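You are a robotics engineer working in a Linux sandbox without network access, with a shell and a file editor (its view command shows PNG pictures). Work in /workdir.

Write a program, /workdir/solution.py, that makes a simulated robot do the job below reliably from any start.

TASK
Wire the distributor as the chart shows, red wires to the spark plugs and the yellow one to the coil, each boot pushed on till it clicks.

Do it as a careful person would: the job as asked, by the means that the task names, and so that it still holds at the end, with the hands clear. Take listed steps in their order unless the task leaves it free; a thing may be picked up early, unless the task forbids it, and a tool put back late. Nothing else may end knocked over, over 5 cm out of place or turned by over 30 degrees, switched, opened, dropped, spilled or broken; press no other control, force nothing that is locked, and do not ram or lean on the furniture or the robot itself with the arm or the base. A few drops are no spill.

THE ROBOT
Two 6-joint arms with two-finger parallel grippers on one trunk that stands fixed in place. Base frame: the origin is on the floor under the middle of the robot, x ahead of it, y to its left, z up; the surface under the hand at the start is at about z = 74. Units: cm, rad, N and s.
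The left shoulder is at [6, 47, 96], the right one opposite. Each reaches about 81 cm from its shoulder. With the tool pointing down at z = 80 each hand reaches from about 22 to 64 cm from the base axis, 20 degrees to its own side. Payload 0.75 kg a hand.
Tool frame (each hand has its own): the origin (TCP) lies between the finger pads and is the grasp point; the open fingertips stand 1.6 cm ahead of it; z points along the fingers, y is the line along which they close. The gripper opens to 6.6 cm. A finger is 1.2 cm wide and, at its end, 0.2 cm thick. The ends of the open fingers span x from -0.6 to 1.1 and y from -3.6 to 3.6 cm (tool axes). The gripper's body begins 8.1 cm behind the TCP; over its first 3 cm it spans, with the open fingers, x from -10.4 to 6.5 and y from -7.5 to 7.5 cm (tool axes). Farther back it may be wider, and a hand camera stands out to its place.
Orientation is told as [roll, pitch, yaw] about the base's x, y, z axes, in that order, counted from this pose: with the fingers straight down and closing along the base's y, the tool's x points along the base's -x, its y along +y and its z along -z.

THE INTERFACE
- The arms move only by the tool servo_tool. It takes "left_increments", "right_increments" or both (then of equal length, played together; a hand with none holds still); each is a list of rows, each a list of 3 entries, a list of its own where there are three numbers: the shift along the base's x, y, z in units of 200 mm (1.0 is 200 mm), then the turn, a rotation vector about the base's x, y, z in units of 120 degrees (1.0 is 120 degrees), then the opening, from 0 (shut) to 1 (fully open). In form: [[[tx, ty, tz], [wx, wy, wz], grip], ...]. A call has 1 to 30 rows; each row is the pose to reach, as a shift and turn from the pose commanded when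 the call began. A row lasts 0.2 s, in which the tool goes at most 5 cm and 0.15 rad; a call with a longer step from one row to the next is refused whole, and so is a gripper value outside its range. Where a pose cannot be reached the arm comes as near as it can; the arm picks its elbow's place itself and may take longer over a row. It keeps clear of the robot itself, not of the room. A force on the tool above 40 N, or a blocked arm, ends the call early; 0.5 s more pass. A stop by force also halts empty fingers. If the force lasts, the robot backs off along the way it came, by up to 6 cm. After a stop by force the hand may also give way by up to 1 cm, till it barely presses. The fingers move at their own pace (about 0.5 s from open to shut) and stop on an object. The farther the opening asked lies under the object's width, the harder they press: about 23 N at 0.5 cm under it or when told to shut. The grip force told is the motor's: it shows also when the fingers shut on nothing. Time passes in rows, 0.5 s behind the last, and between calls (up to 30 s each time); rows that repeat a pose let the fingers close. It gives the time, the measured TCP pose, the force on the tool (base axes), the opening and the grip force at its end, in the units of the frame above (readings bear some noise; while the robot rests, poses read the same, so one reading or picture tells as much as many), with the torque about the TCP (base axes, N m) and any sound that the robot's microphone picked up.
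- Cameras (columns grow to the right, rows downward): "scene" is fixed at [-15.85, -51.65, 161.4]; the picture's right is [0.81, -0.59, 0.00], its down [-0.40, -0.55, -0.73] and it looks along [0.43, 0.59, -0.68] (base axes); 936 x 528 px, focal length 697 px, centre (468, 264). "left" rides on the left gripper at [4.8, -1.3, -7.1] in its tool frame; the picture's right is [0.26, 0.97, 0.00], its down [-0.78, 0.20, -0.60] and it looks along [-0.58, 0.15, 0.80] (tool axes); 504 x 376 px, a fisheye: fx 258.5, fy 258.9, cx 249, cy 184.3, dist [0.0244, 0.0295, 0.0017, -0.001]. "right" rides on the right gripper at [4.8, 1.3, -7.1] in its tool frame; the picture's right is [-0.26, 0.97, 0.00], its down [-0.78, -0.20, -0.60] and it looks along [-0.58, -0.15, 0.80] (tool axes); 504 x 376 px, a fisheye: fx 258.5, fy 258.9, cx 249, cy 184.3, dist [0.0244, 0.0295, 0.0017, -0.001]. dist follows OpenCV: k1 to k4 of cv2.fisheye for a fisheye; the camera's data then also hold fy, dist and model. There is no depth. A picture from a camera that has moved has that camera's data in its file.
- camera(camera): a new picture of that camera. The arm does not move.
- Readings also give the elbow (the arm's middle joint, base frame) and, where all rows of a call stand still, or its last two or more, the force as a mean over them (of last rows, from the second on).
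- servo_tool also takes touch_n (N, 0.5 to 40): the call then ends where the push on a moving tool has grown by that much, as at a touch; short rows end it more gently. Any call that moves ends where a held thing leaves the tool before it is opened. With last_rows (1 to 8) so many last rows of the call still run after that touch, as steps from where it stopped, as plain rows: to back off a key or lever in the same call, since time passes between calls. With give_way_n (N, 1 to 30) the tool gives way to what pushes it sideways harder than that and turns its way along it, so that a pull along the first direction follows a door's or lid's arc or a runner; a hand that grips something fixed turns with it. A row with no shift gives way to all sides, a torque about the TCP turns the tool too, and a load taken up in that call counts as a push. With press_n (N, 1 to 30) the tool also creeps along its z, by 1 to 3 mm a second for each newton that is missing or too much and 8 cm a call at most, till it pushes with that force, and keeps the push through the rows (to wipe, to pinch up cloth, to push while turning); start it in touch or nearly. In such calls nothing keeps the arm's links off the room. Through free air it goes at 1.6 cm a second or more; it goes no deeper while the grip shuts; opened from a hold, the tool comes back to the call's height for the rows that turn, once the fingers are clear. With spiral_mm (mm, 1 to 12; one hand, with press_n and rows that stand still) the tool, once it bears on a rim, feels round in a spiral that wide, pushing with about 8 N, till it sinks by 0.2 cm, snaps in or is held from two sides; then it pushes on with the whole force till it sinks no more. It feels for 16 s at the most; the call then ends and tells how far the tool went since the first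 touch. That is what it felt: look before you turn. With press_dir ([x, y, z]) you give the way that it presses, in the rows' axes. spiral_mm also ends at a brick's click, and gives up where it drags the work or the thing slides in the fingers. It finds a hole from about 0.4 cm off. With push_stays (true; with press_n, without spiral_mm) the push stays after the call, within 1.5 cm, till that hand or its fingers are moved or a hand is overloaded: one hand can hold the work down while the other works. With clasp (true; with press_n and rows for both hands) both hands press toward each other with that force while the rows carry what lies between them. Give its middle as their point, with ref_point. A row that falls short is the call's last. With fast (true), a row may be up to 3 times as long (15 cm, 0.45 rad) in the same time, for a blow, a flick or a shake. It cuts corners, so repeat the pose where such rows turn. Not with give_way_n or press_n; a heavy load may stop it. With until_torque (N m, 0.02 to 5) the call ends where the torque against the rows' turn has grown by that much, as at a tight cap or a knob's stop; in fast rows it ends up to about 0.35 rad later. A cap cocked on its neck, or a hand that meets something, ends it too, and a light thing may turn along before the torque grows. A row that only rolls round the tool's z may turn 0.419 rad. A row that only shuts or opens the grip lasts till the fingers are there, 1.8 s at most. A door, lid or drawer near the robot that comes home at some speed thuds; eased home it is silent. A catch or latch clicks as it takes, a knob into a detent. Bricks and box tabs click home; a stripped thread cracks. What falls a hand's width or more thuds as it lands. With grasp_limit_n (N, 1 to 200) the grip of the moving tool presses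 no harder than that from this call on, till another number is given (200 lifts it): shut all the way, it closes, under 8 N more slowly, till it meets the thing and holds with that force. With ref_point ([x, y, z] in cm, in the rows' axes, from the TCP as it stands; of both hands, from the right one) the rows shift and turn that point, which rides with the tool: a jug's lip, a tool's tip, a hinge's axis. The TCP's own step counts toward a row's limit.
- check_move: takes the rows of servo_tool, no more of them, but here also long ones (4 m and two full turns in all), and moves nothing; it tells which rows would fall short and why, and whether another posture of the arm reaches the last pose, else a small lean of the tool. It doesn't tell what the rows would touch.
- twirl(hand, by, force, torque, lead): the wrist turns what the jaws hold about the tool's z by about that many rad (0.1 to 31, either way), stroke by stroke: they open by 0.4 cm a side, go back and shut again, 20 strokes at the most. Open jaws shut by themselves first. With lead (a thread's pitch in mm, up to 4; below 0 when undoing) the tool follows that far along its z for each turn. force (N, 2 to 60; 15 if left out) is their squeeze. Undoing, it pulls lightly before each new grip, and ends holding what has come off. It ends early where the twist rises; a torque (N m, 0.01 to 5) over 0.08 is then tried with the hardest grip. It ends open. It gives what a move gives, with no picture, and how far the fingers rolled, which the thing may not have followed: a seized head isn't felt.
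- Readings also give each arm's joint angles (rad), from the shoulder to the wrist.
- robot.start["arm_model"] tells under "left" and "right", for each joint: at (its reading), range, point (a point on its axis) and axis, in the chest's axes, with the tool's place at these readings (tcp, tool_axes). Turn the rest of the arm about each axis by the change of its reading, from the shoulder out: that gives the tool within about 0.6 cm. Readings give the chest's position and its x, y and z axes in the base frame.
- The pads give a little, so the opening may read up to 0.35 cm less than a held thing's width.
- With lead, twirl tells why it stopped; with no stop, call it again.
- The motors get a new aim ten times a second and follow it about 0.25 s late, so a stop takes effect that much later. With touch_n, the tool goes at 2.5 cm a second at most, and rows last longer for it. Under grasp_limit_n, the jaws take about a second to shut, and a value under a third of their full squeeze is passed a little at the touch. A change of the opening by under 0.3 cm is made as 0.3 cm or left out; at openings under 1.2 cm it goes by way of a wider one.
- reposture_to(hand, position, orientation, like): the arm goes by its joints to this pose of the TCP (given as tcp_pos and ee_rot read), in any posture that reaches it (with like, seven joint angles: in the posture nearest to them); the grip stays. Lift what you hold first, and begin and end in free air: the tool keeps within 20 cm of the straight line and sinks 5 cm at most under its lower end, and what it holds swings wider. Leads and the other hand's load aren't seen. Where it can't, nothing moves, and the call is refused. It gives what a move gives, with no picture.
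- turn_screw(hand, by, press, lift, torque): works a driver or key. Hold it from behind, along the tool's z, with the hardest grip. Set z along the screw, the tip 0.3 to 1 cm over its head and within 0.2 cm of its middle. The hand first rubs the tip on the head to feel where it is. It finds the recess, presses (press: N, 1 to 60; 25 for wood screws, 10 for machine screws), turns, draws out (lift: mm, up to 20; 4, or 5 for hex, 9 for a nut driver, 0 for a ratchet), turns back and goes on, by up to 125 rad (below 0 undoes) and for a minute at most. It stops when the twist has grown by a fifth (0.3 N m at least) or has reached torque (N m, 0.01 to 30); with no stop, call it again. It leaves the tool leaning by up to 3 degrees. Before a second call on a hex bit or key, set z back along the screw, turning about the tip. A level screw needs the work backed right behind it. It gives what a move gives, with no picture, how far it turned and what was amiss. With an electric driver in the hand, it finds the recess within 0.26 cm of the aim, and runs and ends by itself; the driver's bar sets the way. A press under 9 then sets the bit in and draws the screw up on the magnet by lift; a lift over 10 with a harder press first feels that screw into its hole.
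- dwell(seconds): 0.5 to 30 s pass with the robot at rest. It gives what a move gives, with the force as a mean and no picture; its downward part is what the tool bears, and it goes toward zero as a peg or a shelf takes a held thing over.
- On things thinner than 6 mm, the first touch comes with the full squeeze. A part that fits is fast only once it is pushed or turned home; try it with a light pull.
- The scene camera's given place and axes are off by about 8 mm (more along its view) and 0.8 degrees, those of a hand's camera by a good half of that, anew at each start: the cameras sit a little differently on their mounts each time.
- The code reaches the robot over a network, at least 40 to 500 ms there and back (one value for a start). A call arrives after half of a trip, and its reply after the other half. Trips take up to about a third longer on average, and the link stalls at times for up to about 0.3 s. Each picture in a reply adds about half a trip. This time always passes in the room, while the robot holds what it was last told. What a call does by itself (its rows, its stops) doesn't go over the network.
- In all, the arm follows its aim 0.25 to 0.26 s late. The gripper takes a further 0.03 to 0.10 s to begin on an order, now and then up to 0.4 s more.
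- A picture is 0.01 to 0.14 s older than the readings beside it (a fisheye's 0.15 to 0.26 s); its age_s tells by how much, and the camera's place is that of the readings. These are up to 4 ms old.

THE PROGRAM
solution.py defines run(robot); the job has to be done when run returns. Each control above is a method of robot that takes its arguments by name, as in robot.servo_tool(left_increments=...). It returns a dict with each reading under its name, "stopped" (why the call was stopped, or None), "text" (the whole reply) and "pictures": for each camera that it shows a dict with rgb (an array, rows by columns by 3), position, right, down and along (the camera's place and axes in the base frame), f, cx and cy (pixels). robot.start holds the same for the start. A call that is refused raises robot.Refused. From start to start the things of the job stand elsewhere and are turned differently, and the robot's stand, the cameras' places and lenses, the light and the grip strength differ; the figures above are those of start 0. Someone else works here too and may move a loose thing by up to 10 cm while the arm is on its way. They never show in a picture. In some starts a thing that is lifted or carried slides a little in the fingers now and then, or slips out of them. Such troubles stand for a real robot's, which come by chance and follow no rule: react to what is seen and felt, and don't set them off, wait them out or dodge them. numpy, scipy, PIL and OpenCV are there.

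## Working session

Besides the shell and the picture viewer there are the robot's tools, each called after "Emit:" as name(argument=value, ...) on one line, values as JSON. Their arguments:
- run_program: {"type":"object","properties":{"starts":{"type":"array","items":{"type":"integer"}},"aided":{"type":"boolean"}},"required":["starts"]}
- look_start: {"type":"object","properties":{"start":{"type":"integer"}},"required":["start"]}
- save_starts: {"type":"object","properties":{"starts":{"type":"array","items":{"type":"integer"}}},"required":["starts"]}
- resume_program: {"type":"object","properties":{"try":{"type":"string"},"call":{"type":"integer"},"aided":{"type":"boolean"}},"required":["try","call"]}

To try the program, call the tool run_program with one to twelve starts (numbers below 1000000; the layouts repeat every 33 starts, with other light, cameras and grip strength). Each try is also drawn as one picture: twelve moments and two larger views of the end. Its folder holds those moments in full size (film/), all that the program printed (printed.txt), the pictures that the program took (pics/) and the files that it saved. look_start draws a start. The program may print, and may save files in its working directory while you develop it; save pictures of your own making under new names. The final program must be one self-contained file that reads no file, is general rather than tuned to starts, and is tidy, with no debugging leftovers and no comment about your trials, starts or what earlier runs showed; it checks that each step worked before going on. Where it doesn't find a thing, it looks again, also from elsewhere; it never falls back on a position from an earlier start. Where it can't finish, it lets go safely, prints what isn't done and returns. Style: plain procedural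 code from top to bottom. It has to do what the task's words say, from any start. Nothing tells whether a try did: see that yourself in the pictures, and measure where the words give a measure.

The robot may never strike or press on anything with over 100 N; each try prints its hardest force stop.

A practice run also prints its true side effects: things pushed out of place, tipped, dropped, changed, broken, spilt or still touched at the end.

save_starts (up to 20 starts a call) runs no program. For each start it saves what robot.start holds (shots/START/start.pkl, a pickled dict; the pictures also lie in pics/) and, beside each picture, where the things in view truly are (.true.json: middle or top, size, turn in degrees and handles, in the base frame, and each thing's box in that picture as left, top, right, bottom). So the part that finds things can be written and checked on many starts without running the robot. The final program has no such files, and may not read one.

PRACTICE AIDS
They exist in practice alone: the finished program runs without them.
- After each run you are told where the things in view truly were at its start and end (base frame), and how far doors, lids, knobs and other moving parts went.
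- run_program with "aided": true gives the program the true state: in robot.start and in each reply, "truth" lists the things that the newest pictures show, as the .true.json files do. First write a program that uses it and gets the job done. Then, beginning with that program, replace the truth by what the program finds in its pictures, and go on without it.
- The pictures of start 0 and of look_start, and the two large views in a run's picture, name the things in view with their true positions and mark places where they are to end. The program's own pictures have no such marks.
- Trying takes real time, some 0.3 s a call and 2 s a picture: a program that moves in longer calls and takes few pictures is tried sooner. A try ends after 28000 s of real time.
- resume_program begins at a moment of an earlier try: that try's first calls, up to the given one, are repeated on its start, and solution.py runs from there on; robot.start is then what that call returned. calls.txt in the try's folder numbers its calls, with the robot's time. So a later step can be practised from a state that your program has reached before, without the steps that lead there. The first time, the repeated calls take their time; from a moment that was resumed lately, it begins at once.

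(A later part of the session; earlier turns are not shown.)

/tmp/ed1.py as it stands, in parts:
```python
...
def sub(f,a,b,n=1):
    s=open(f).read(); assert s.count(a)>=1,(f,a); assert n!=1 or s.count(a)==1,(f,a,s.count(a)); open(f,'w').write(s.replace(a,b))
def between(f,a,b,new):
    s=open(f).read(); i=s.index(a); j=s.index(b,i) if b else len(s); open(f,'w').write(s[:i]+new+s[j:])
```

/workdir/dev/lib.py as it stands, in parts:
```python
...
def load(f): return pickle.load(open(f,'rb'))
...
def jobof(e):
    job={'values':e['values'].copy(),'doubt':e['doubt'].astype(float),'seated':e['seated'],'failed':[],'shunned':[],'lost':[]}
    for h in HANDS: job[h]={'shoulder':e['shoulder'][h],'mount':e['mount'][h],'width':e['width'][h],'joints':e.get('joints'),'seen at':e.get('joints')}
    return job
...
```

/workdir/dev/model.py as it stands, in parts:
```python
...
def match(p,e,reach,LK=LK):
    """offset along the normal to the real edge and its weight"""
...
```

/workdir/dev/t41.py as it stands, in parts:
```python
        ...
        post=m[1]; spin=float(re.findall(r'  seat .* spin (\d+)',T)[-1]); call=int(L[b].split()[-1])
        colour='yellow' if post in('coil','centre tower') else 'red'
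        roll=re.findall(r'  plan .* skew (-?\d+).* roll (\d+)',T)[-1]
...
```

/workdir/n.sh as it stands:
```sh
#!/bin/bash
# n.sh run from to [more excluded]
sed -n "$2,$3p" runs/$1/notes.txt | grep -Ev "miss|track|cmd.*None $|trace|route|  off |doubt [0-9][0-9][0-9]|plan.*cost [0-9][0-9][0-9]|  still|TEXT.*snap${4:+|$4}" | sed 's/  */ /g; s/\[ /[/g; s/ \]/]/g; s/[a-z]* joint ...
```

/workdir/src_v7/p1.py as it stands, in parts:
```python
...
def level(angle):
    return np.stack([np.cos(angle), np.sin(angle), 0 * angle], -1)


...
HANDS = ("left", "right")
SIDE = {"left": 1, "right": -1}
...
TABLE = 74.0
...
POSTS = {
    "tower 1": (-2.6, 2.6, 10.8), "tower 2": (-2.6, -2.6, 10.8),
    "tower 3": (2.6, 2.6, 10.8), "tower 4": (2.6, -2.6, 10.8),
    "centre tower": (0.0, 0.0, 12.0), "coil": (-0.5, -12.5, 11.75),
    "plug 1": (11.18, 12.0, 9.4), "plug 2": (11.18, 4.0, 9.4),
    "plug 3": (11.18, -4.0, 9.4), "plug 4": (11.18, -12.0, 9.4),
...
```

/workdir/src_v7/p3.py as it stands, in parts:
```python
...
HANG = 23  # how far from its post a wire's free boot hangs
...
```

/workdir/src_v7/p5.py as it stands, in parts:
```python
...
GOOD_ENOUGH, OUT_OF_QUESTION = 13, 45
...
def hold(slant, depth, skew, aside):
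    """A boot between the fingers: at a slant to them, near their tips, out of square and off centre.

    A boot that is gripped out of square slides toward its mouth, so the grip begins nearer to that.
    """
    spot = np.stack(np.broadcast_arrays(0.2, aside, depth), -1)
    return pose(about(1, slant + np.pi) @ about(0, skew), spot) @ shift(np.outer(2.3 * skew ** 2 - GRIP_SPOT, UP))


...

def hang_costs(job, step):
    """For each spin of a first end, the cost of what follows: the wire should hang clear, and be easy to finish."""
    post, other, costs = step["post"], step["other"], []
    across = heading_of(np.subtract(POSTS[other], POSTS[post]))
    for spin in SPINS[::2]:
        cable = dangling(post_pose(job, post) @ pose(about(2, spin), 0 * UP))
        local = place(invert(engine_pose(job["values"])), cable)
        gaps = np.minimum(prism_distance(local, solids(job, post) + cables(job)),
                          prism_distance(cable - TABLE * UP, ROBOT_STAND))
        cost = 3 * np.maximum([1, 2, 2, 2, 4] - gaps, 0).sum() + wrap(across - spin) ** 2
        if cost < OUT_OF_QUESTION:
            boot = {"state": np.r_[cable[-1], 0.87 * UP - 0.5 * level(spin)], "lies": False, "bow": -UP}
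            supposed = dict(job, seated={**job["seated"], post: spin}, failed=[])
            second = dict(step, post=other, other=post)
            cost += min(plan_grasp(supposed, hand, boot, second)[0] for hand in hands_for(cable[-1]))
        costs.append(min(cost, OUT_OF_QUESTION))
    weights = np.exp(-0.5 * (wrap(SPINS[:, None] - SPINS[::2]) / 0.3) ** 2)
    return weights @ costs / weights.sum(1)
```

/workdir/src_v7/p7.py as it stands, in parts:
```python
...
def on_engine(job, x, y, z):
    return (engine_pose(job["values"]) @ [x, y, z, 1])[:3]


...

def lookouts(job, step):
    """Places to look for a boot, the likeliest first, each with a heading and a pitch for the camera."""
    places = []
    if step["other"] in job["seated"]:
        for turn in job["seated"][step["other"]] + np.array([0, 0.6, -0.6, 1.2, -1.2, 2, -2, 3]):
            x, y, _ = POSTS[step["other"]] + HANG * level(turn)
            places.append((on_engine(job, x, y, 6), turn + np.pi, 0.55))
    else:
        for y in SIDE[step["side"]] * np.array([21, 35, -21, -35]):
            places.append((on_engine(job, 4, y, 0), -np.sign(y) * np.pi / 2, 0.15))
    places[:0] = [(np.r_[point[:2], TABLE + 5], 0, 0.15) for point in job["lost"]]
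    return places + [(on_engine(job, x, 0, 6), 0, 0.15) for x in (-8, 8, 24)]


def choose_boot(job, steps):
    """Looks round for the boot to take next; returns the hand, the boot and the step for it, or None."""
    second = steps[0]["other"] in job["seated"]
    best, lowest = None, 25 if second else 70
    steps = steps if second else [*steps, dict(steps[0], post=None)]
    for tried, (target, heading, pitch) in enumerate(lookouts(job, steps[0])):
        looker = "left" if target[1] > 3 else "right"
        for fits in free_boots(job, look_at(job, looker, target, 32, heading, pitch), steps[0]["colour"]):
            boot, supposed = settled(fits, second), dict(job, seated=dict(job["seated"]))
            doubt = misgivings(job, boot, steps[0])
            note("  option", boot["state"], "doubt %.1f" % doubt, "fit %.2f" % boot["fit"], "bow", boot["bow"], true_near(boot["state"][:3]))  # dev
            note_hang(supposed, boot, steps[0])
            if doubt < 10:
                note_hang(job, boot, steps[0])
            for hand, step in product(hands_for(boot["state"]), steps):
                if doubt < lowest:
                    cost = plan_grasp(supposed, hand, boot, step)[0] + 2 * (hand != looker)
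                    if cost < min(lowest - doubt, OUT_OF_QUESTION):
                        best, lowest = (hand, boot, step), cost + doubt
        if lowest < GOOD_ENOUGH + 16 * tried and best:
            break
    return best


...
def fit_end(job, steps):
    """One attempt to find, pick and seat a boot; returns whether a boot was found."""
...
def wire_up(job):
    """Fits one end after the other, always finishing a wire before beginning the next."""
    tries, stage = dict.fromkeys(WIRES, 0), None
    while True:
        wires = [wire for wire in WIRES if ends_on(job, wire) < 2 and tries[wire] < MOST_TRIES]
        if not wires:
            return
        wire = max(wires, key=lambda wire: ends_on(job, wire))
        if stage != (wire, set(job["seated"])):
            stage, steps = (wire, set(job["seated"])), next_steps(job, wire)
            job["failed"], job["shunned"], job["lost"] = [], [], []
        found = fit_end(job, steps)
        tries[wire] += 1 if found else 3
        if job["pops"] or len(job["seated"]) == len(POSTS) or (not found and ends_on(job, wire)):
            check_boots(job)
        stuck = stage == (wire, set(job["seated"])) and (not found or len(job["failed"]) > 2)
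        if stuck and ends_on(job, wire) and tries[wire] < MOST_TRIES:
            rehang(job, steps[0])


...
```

```bash
cd /workdir/dev && cat lib.py | head -60; cat > t50.py <<'EOF'
from lib import *
import lib
def jobfrom(e):
    job={'values':e['values'],'seated':dict(e['seated']),'failed':[],'shunned':[]}
    for h in HANDS: job[h]={'shoulder':e['shoulder'][h],'mount':e['mount'][h],'joints':e['aim'][h]}
    return job
src=open('../src/p5.py').read(); i=src.index('def hang_costs'); 
exec(src[i:].replace('return weights @ costs / weights.sum(1)','return np.array(costs),weights @ costs / weights.sum(1)').replace('def hang_costs','def hc'),lib.__dict__)
for run in sys.argv[1:]:
    LG=load(f'../runs/{run}/log.pkl')
    for n,(posts) in ((2,('tower 4','plug 4')),(4,('coil','centre tower'))):
        e=[e for e in LG if len(e['seated'])==n][0]; job=jobfrom(e)
        for a,b in (posts,posts[::-1]):
            raw,sm=lib.hc(job,{'colour':'red','post':a,'other':b,'side':'right'})
            print(run,e['values'][:2].round(),a,' '.join('%d:%d/%d'%(20*k,raw[k],sm[2*k]) for k in range(18) if sm[2*k]<40))
EOF
python t50.py 030_start171 030_start176 030_start175 029_start27 029_start131 029_start155
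```

```text
import sys,os,glob,pickle,json,time,types
import numpy as np
np.set_printoptions(precision=2,suppress=True,linewidth=190)
sys.path.insert(0,'/workdir')
from mont import mont
QUIET=[False]
def note(*a):
    if not QUIET[0]: print(*a)
def record(*a): pass
for f in sorted(glob.glob('/workdir/src/p[0-9].py')): exec(compile(open(f).read(),f,'exec'))
def loadlog(run): return pickle.load(open(glob.glob(f'/workdir/runs/{run}*/log.pkl')[0],'rb'))
def runs(run): return sorted(glob.glob(f'/workdir/runs/{run}*/log.pkl'),key=lambda f:int(f.split('start')[-1].split('/')[0].split('_')[0]))
def load(f): return pickle.load(open(f,'rb'))
def V(e): return view_of(jobof(e),e['camera'],e|{'rgb':cv2.imdecode(e['png'],1)})
def jobof(e):
    job={'values':e['values'].copy(),'doubt':e['doubt'].astype(float),'seated':e['seated'],'failed':[],'shunned':[],'lost':[]}
    for h in HANDS: job[h]={'shoulder':e['shoulder'][h],'mount':e['mount'][h],'width':e['width'][h],'joints':e.get('joints'),'seen at':e.get('joints')}
    return job
def startof(s): return pickle.load(open(f'/workdir/shots/{s}/start.pkl','rb'))
def fake(s): return new_job(types.SimpleNamespace(start=startof(s)))
def dots(view,uv,s=2,col=(0,255,0),crop=None,g=.8,im=None):
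    if im is None: im=np.uint8(255*(cv2.resize(view['rgb'][:,:,::-1],None,fx=s,fy=s,interpolation=cv2.INTER_CUBIC)/255.)**g)
    for u in uv:
        if np.abs(u).max()<5000: cv2.circle(im,(int(((u[0]+.5)*s-.5)*16),int(((u[1]+.5)*s-.5)*16)),14,col,-1,cv2.LINE_AA,4)
    return im[max(0,crop[1])*s:crop[3]*s,max(0,crop[0])*s:crop[2]*s] if crop else im
def trueboots(truth):
    T=truth['things'] if isinstance(truth,dict) else truth
    return [t for t in T if 'boot' in t['name']]
def true_near(p): return ''
CALLS=[0]
def truth_frame(L):
    """engine-frame pose in the true base frame, from the seated boots"""
    P={}
    for e in L:
        if not e['truth']: continue
        TB=[t for t in trueboots(e['truth']) if t['tilt']<8]
        for p in e['seated']:
            m=middle_of(post_pose(e,p))
            for t in TB:
                if length(np.array(t['centre'])-m)<2: P.setdefault(p,[]).append(t['centre'])
    a=np.array([POSTS[p] for p in P])+[0,0,2.1]; b=np.array([np.median(P[p],0) for p in P])
    if len(a)<2: return engine_pose(L[-1]['values'])
    da,db=a-a.mean(0),b-b.mean(0); th=np.arctan2((da[:,0]*db[:,1]-da[:,1]*db[:,0]).sum(),(da[:,:2]*db[:,:2]).sum())
    return pose(about(2,th),b.mean(0)-about(2,th)@a.mean(0))
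def trues(e,F,colour=''):
    M=engine_pose(e['values'])@invert(F)
    return [(M@[*t['centre'],1])[:3] for t in trueboots(e['truth']) if colour in t['name']]
030_start171 [37. 10.] tower 4 140:24/35 200:45/36 220:12/19 240:4/7 260:2/3 280:2/2 300:1/6 320:18/20 340:45/37
030_start171 [37. 10.] plug 4 100:45/39 120:27/28 140:13/15 160:4/7 180:6/5 200:4/5 220:5/6 240:8/8 260:12/13 280:18/18 300:24/22 320:20/27 340:45/38
030_start171 [37. 10.] coil 0:45/37 60:45/34 80:4/14 100:1/5 120:3/14 140:45/33 220:45/36 240:13/24 260:19/25 280:43/34 300:39/31 320:9/21 340:19/24
030_start171 [37. 10.] centre tower 40:45/36 60:12/23 80:23/19 100:15/16 120:11/15 140:17/23 160:45/37 220:45/33 240:1/12 260:0/2 280:0/4 300:8/16 320:45/35
030_start176 [36. 10.] tower 4 140:25/35 200:45/37 220:16/21 240:5/8 260:2/3 280:2/2 300:1/6 320:18/20 340:45/37
030_start176 [36. 10.] plug 4 100:45/39 120:27/28 140:13/15 160:4/7 180:6/5 200:4/5 220:5/6 240:8/8 260:12/13 280:18/18 300:24/24 320:27/31 340:43/39
030_start176 [36. 10.] coil 0:45/37 60:45/34 80:4/14 100:1/5 120:3/14 140:45/33 220:45/36 240:13/24 260:19/25 280:43/34 300:36/30 320:9/19 340:16/23
030_start176 [36. 10.] centre tower 40:45/36 60:12/25 80:31/22 100:14/18 120:10/21 140:45/35 220:45/33 240:1/12 260:0/2 280:0/4 300:8/16 320:45/35
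030_start175 [36. 10.] tower 4 140:26/36 200:45/37 220:17/21 240:5/8 260:2/3 280:2/2 300:1/6 320:18/20 340:45/37
030_start175 [36. 10.] plug 4 100:45/39 120:27/28 140:13/15 160:4/8 180:6/5 200:4/5 220:5/6 240:8/8 260:12/13 280:18/18 300:24/25 320:34/32 340:37/38
030_start175 [36. 10.] coil 0:45/35 60:45/34 80:4/14 100:1/5 120:3/14 140:45/33 220:45/36 240:14/24 260:19/24 280:42/30 300:21/23 320:9/14 340:9/19
030_start175 [36. 10.] centre tower 40:45/36 60:12/24 80:27/20 100:14/17 120:11/21 140:45/36 220:45/33 240:1/12 260:0/2 280:0/4 300:8/16 320:45/35
029_start27 [36. 10.] tower 4 140:24/35 200:45/37 220:19/22 240:5/9 260:2/3 280:2/2 300:1/6 320:18/20 340:45/37
029_start27 [36. 10.] plug 4 100:45/39 120:27/28 140:13/15 160:5/8 180:6/5 200:4/5 220:5/6 240:8/9 260:12/13 280:18/19 300:24/27 320:41/37
029_start27 [36. 10.] coil 0:45/36 60:45/34 80:4/14 100:1/5 120:3/14 140:45/33 220:45/36 240:13/24 260:19/24 280:43/33 300:32/28 320:10/18 340:11/21
029_start27 [36. 10.] centre tower 40:45/36 60:12/25 80:29/21 100:14/17 120:10/21 140:45/36 220:45/33 240:1/12 260:0/2 280:0/4 300:8/16 320:45/35
029_start131 [37.  0.] tower 4 200:45/36 220:12/19 240:4/7 260:3/3 280:2/2 300:1/6 320:17/20 340:45/37
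029_start131 [37.  0.] plug 4 120:28/28 140:13/16 160:5/8 180:6/6 200:4/5 220:6/6 240:8/8 260:12/12 280:17/18 300:24/26 320:37/34 340:38/39
029_start131 [37.  0.] coil 0:45/35 60:45/34 80:4/14 100:1/5 120:3/14 140:45/33 220:45/36 240:12/22 260:15/22 280:43/26 300:9/17 320:9/11 340:9/19
029_start131 [37.  0.] centre tower 80:45/37 100:18/25 120:12/23 140:45/36 220:45/33 240:1/12 260:0/2 280:0/4 300:8/16 320:45/34
029_start155 [31.  5.] tower 4 220:45/34 240:7/16 260:3/5 280:2/3 300:1/6 320:17/19 340:40/35
029_start155 [31.  5.] plug 4 100:45/39 120:27/29 140:15/27 160:45/36 180:45/34 200:8/17 220:5/8 240:7/8 260:11/12 280:16/17 300:23/24 320:33/29 340:29/34
029_start155 [31.  5.] coil 0:45/35 60:45/34 80:4/16 100:2/15 120:45/33 220:45/38 240:21/27 260:16/24 280:43/30 300:21/23 320:8/14 340:9/19
029_start155 [31.  5.] centre tower 40:45/37 60:14/30 80:45/30 100:15/24 120:19/26 140:45/38 220:45/39 240:29/26 260:0/9 280:0/5 300:8/16 320:45/35
```

```bash
cd /workdir && cat > /tmp/e_b.py <<'EOF'
exec(open('/tmp/ed1.py').read())
between('src/p7.py','def lookouts','def choose_boot','''def lookouts(job, step):
    """Places to look for a boot, the likeliest first, each with a heading and a pitch for the camera.

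    They change from search to search, since the fingers hide a part of each view.
    """
    places = [(np.r_[point[:2], TABLE + 5], 0, 0.15) for point in job["lost"]]
    if step["other"] in job["seated"]:
        for turn in job["seated"][step["other"]] + np.array([0, 0.6, -0.6, 1.2, -1.2, 2, -2, 3]):
            x, y, _ = POSTS[step["other"]] + HANG * level(turn)
            places.append((on_engine(job, x, y, 6), turn + np.pi, 0.55))
    else:
        for side, (x, y) in product(SIDE[step["side"]] * np.array([1, -1]), [(4, 21), (2, 35), (-6, 27)]):
            places.append((on_engine(job, x, side * y, 0), -side * np.pi / 2, 0.15))
    places += [(on_engine(job, x, 0, 6), 0, 0.15) for x in (-8, 8, 24)]
    aside = 5 * min(job["searches"], 1) * level(np.float64(2.4 * job["searches"]))
    return [(target + aside, heading + 0.1 * aside[1], pitch) for target, heading, pitch in places]


''')
sub('src/p7.py','''            job["failed"], job["shunned"], job["lost"] = [], [], []
        found = fit_end(job, steps)
''','''            job.update(failed=[], shunned=[], lost=[], searches=0)
        found = fit_end(job, steps)
        job["searches"] += 1
''')
sub('src/p7.py','if lowest < GOOD_ENOUGH + 16 * tried and best:','if lowest < GOOD_ENOUGH + 14 * tried and best:')
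EOF
python /tmp/e_b.py; W=170 ./n.sh 030_start175 40 110 "option" | head -40; W=170 ./n.sh 030_start168 400 520 "option|plan" | head -50
```

```text
=== step ['tower 3', 'plug 3'] call 35
 plan left [53.94 44.45 75.89 -0.97 0.12 0.23] cost 12.1 slant 47 depth 1.0 skew -14 roll 290 gap 0.41
 plan left [53.94 44.45 75.89 -0.97 0.12 0.23] cost 10.5 slant 47 depth 1.0 skew 27 roll 290 gap 0.39
 plan left [59.16 31.28 73.56 -1. 0.08 -0.04] cost 37.3 slant 55 depth 1.0 skew -27 roll 280 gap 0.22
 plan left [59.16 31.28 73.56 -1. 0.08 -0.04] cost 42.1 slant 47 depth 1.0 skew -27 roll 280 gap 0.21
 plan left [59.16 31.28 73.56 -1. 0.08 -0.04] cost 43.3 slant 55 depth 1.0 skew -27 roll 280 gap 0.22
 plan left [57.7 39.73 74.92 -1. 0.07 0.06] cost 13.8 slant 55 depth 1.0 skew 27 roll 290 gap 0.39
 plan left [57.7 39.73 74.92 -1. 0.07 0.06] cost 11.4 slant 55 depth 1.0 skew 27 roll 290 gap 0.39
 plan left [28.57 33.94 74.38 0.98 -0.07 0.17] cost 7.6 slant 47 depth 1.0 roll 70 gap 0.38
 plan left [28.57 33.94 74.38 0.98 -0.07 0.17] cost 9.6 slant 47 depth 1.0 roll 70 gap 0.38
 plan left [28.57 33.94 74.38 0.98 -0.07 0.17] cost 22.9 slant 55 depth 1.0 roll 70 gap 0.41
 plan left [28.57 33.94 74.38 0.98 -0.07 0.17] cost 7.6 slant 47 depth 1.0 roll 70 gap 0.38
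 again [28.75 34.04 74.88 0.99 -0.09 0.06] surprise 0.8 fit 0.97 lying 0.3 TRUE [29.4, 33.8, 74.9] y-95 t90
 plan left [28.75 34.04 74.88 0.99 -0.09 0.06] cost 7.5 slant 47 depth 1.0 roll 70 gap 0.38
 again [28.73 34.03 74.85 0.99 -0.1 0.06] surprise 0.0 fit 0.98 lying 0.4 TRUE [29.4, 33.8, 74.9] y-95 t90
 held mouth [1.26 0.02 2.06] axis [-0.72 0.01 -0.69] fit 1.00 w 1.66 world [28.6 34.15 74.73 1. -0.07 0.01] TRUE [29.3, 33.8, 74.9] y-95 t90
 grip costs [3.57 3.67]
 seat tower 3 spin 260 cost 3.6
 upright -5.0 30.0 12.0 0.55 cost -4.2 snag 0.0
=== step ['centre tower', 'coil'] call 158
 again [51.22 -14.39 74.76 -0.94 -0.34 0.] surprise 0.6 fit 1.00 lying 0.1 TRUE [50.8, -13.9, 74.9] y-69 t90
 again [51.18 -14.4 74.88 -0.94 -0.35 0.03] surprise 0.2 fit 0.88 lying 0.1 TRUE [50.8, -13.9, 74.9] y-69 t90
 held mouth [1.39 -0.02 1.66] axis [-0.88 0.02 -0.47] fit 0.93 w 1.69 world [51.21 -14.37 74.9 -0.93 -0.36 0.02] TRUE [50.8, -13.8, 75.0] y-68 t91
 grip costs [8.73 8.73]
 seat coil spin 90 cost 8.7
 upright 0.0 -30.0 16.0 0.55 cost -4.9 snag 0.0
 TEXT 171  heard: thud | stopped in row 15 (right hand): the held thing left the tool; the commanded pose is now the measured one
 cmd right 22 t 396.4 F [-0.3, -1.8, -0.6] w 0.0 stopped in row 15 (right hand): the held thing left the tool; the commanded pose is now the measured one 
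=== result coil False lost
=== step ['centre tower', 'coil'] call 175
 again [36.06 -20.39 75.02 -0.74 0.67 0.12] surprise 2.2 fit 0.95 lying 1.0 TRUE [35.8, -20.0, 74.9] y-132 t90
 again [36.1 -20.4 74.93 -0.74 0.67 0.1] surprise 0.2 fit 0.99 lying 1.0 TRUE [35.8, -20.0, 74.9] y-132 t90
 held mouth [1.18 0.03 2.05] axis [-0.72 -0.01 -0.69] fit 0.87 w 1.71 world [36.07 -20.46 74.87 -0.73 0.69 0.03] TRUE [35.7, -20.1, 74.9] y-133 t90
 grip costs [8.02 8.03]
 seat coil spin 90 cost 8.0
 upright 0.0 -30.0 16.0 0.55 cost -4.9 snag 0.0
 TEXT 188  heard: thud, thud | stopped in row 7 (right hand): the held thing left the tool; the commanded pose is now the measured one
 cmd right 12 t 434.2 F [-0.9, 0.3, -0.5] w 0.0 stopped in row 7 (right hand): the held thing left the tool; the commanded pose is now the measured one 
=== result coil False lost
=== step ['centre tower', 'coil'] call 192
 again [32.42 -32.64 74.89 -0.29 0.95 0.06] surprise 1.3 fit 0.95 lying 0.2 TRUE [32.2, -32.3, 74.9] y-162 t89
```

```bash
cd /workdir && grep -n -B6 -A14 "force on the tool passed" runs/030_start175/notes.txt | grep -v track | cut -c1-220 | head -50;  grep -n -B6 -A8 "force on the tool passed" runs/029_start104/notes.txt | grep -v track | cut -c1-220 | head -50
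```

```text
141-   push [ 0.04  0.   -0.83] [1.0, -0.1, 16.6] TRUE [39.1, 12.6, 86.9] y104 t1
142-  cmd left 4 t 173.8 F [-21.9, 12.4, -3.8] w 1.66 None 
144-  still 0.96
145-  held mouth [1.28 0.01 1.97] axis [-0.73  0.02 -0.68] fit 0.96 w 1.66 world [38.6  13.01 86.85  0.02  0.    1.  ] TRUE [39.1, 12.6, 86.9] y105 t0
146-  cmd left 2 t 175.1 F [-12.6, 8.2, -1.1] w 2.89 None 
147:   TEXT 66 left joints allow a turn about the tool's z of: [0.873, -5.236] | stops so far: 1, the hardest at 40 N | stopped in row 11 (left hand): the force on the tool passed its limit at 40 N (the readings are from
148:  cmd left 13 t 177.9 F [4.6, -2.2, 2.3] w 2.89 stopped in row 11 (left hand): the force on the tool passed its limit at 40 N (the readings are from after the stop); the commanded pose is now the measured one 
149-=== result tower 3 True 
151-=== step ['plug 3'] call 67
152-  route [0 0 1 0] cost 70 cable lack 0.0
153-  cmd left 30 t 184.8 F [10.5, -1.2, 8.3] w 6.59 None 
154-  cmd left 5 t 186.4 F [8.0, -0.9, 4.0] w 6.59 None 
155-   miss [-0.03 -0.03  0.91] mrad [ -5.   6. -36.   6.  37.   6.] moved [  521. -1562.  1627.   670.  -711. -2166.] at [ 0.   -0.43  1.94 -0.04  1.39  0.04]
156-  route [0 0 0 0] cost 37 cable lack 0.0
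157-  cmd right 20 t 191.1 F [-8.4, -8.0, -2.9] w 6.59 None 
158-   miss [ 0.04 -0.09 -0.22] mrad [ 1.  5. -1. -9.  3.  8.] moved [ 625.  354.  -81.  268. -315. -860.] at [ 0.61 -0.08  1.86  0.28  1.13 -0.89]
160-  option [ 59.85 -14.35  75.08  -0.99   0.1    0.08] doubt 162.4 fit 1.00 bow [-0.13 -0.94 -0.32] TRUE [60.3, -15.0, 74.9] y-99 t90
161-  option [ 30.63 -10.21  74.93   0.91  -0.28   0.31] doubt 118.0 fit 0.99 bow [-0.13 -0.92 -0.32] TRUE [30.8, -10.6, 74.9] y-99 t90
162-  option [ 43.23 -10.15  79.94  -0.08   0.43   0.9 ] doubt 0.0 fit 0.98 bow [-0. -0. -1.] TRUE [43.2, -10.9, 80.3] y-80 t29
985-  off [-0.01  0.    0.   -0.1   0.    5.87]
986-  cmd left 2 t 754.5 F [9.3, -3.3, -9.6] w 3.39 None 
987-  cmd left 9 t 757.1 F [-8.5, 0.4, 6.6] w 3.39 None 
988-   miss [-0.07  0.12  0.03] mrad [ 2. -1.  3.  3.  3. -4.] moved [  99.  190. -144.  183.   -0.  -98.] at [-0.18  0.58  2.26  2.16  0.58  0.09]
989-  again [48.34 47.85 74.6  -0.99 -0.12  0.02] surprise 0.2 fit 0.95 lying 0.9 TRUE [49.1, 47.5, 74.9] y-83 t90
990-  off [ 0.01 -0.   -0.   -0.01  0.09  0.05]
991:   TEXT 365 left joints allow a turn about the tool's z of: [2.967, -3.142] | stops so far: 1, the hardest at 40 N | stopped in row 1 (left hand): the force on the tool passed its limit at 40 N (the readings are from
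992:  cmd left 2 t 758.8 F [-0.8, -1.0, 0.2] w 1.61 stopped in row 1 (left hand): the force on the tool passed its limit at 40 N (the readings are from after the stop); the commanded pose is now the measured one 
993-  still None
994-  held mouth [0.69 0.07 1.85] axis [-0.66 -0.03 -0.75] fit 1.00 w 1.61 world [48.65 47.36 74.58 -0.86 -0.51  0.04] TRUE [49.4, 47.0, 74.9] y-59 t89
995-  grip costs [37.4   9.14]
996-  cmd left 2 t 760.6 F [4.9, 0.4, -0.8] w 3.39 None 
997-  cmd left 9 t 763.1 F [10.0, -2.2, -10.5] w 3.39 None 
998-   miss [0.35 0.14 0.62] mrad [  5. -14.  -1.   8.   5. -13.] moved [ -98. -192.  150. -168.    3.   91.] at [-0.27  0.39  2.4   2.    0.58  0.17]
999-  plan left [48.65 47.36 74.58 -0.86 -0.51  0.04] cost 41.4 slant 40 depth 1.0 skew 27 aside 0.0 roll 280 gap 0.13
1000-  off [ 0.3   0.03 -0.3  -0.86  0.15  6.27]
```

```bash
cd /workdir/dev && cat > t51.py <<'EOF'
import re,glob,sys,collections,numpy as np
R=collections.defaultdict(list)
for f in sorted(sum([glob.glob(f'../runs/{r}_start*/notes.txt') for r in sys.argv[1:]],[])):
    plan=None
    for l in open(f):
        m=re.match(r'  plan .* slant (\d+) depth (\S+) skew (-?\d+) aside (\S+)',l)
        if m: plan=[float(x) for x in m.groups()]
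        if l.startswith('=== step'): plan=None
        if l.startswith('  held mouth') and plan:
            v=[np.array(x.split(),float) for x in re.findall(r'\[([^\]]*)\]',l)[:2]]
            al=(0.2-v[0][0])/v[1][0]; z=v[0][2]+al*v[1][2]
            R[abs(plan[2]),abs(plan[3])].append((round(al,2),round(z-plan[1],2),round(np.degrees(np.arctan2(-v[1][0],-v[1][2]))-plan[0]),f.split('/')[2].replace('_start','.'))); plan=None
for k in sorted(R):
    a=np.array([r[:3] for r in R[k]]); print(k,len(a),'along',np.percentile(a[:,0],[0,10,50,90,100]),'dz',np.percentile(a[:,1],[0,10,50,90,100]),'slant',np.percentile(a[:,2],[0,10,50,90,100]))
    if k[0]==27: print([(float(r[0]),r[3]) for r in R[k]])
EOF
python t51.py 025 026 029 030
```

```text
(0.0, 0.0) 438 along [0.99 1.24 1.41 1.6  2.12] dz [-1.26 -0.18 -0.01  0.18  0.7 ] slant [-17.  -2.   0.   2.  10.]
(14.0, 0.0) 44 along [0.75  1.149 1.365 1.678 1.99 ] dz [-0.61  -0.24  -0.025  0.204  0.39 ] slant [-3.  -2.  -1.   0.7  3. ]
(27.0, 0.0) 42 along [0.45  0.596 1.045 1.773 2.29 ] dz [-0.52  -0.406 -0.205  0.148  0.47 ] slant [-4. -2.  0.  3.  9.]
[(1.8, '025.21'), (0.85, '025.22'), (0.95, '025.26'), (0.5, '025.28'), (0.52, '025.37'), (1.8, '025.43'), (0.45, '025.51'), (1.42, '026.100'), (1.71, '026.101'), (0.99, '026.104'), (1.16, '026.104'), (1.78, '026.108'), (1.55, '026.116'), (1.21, '026.128'), (0.86, '026.27'), (0.87, '026.27'), (1.27, '026.27'), (0.95, '029.100'), (0.96, '029.104'), (1.27, '029.104'), (0.65, '029.104'), (0.8, '029.104'), (0.74, '029.104'), (1.06, '029.104'), (1.34, '029.108'), (1.03, '029.114'), (1.46, '029.122'), (0.56, '029.131'), (0.85, '029.145'), (0.59, '029.150'), (0.71, '029.150'), (0.67, '029.150'), (1.62, '029.155'), (2.29, '029.160'), (0.89, '029.27'), (1.23, '030.167'), (1.13, '030.168'), (2.14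, '030.171'), (1.53, '030.175'), (1.33, '030.176'), (0.79, '030.177'), (1.23, '030.182')]
```

```bash
cd /workdir && sed -i 's/np.outer(2.3 \* skew \*\* 2 - GRIP_SPOT, UP)/np.outer(skew ** 2 - GRIP_SPOT, UP)/' src/p5.py && grep -n "skew \*\* 2" src/p5.py && python build.py dev
```

```text
98:    return pose(about(1, slant + np.pi) @ about(0, skew), spot) @ shift(np.outer(skew ** 2 - GRIP_SPOT, UP))
```

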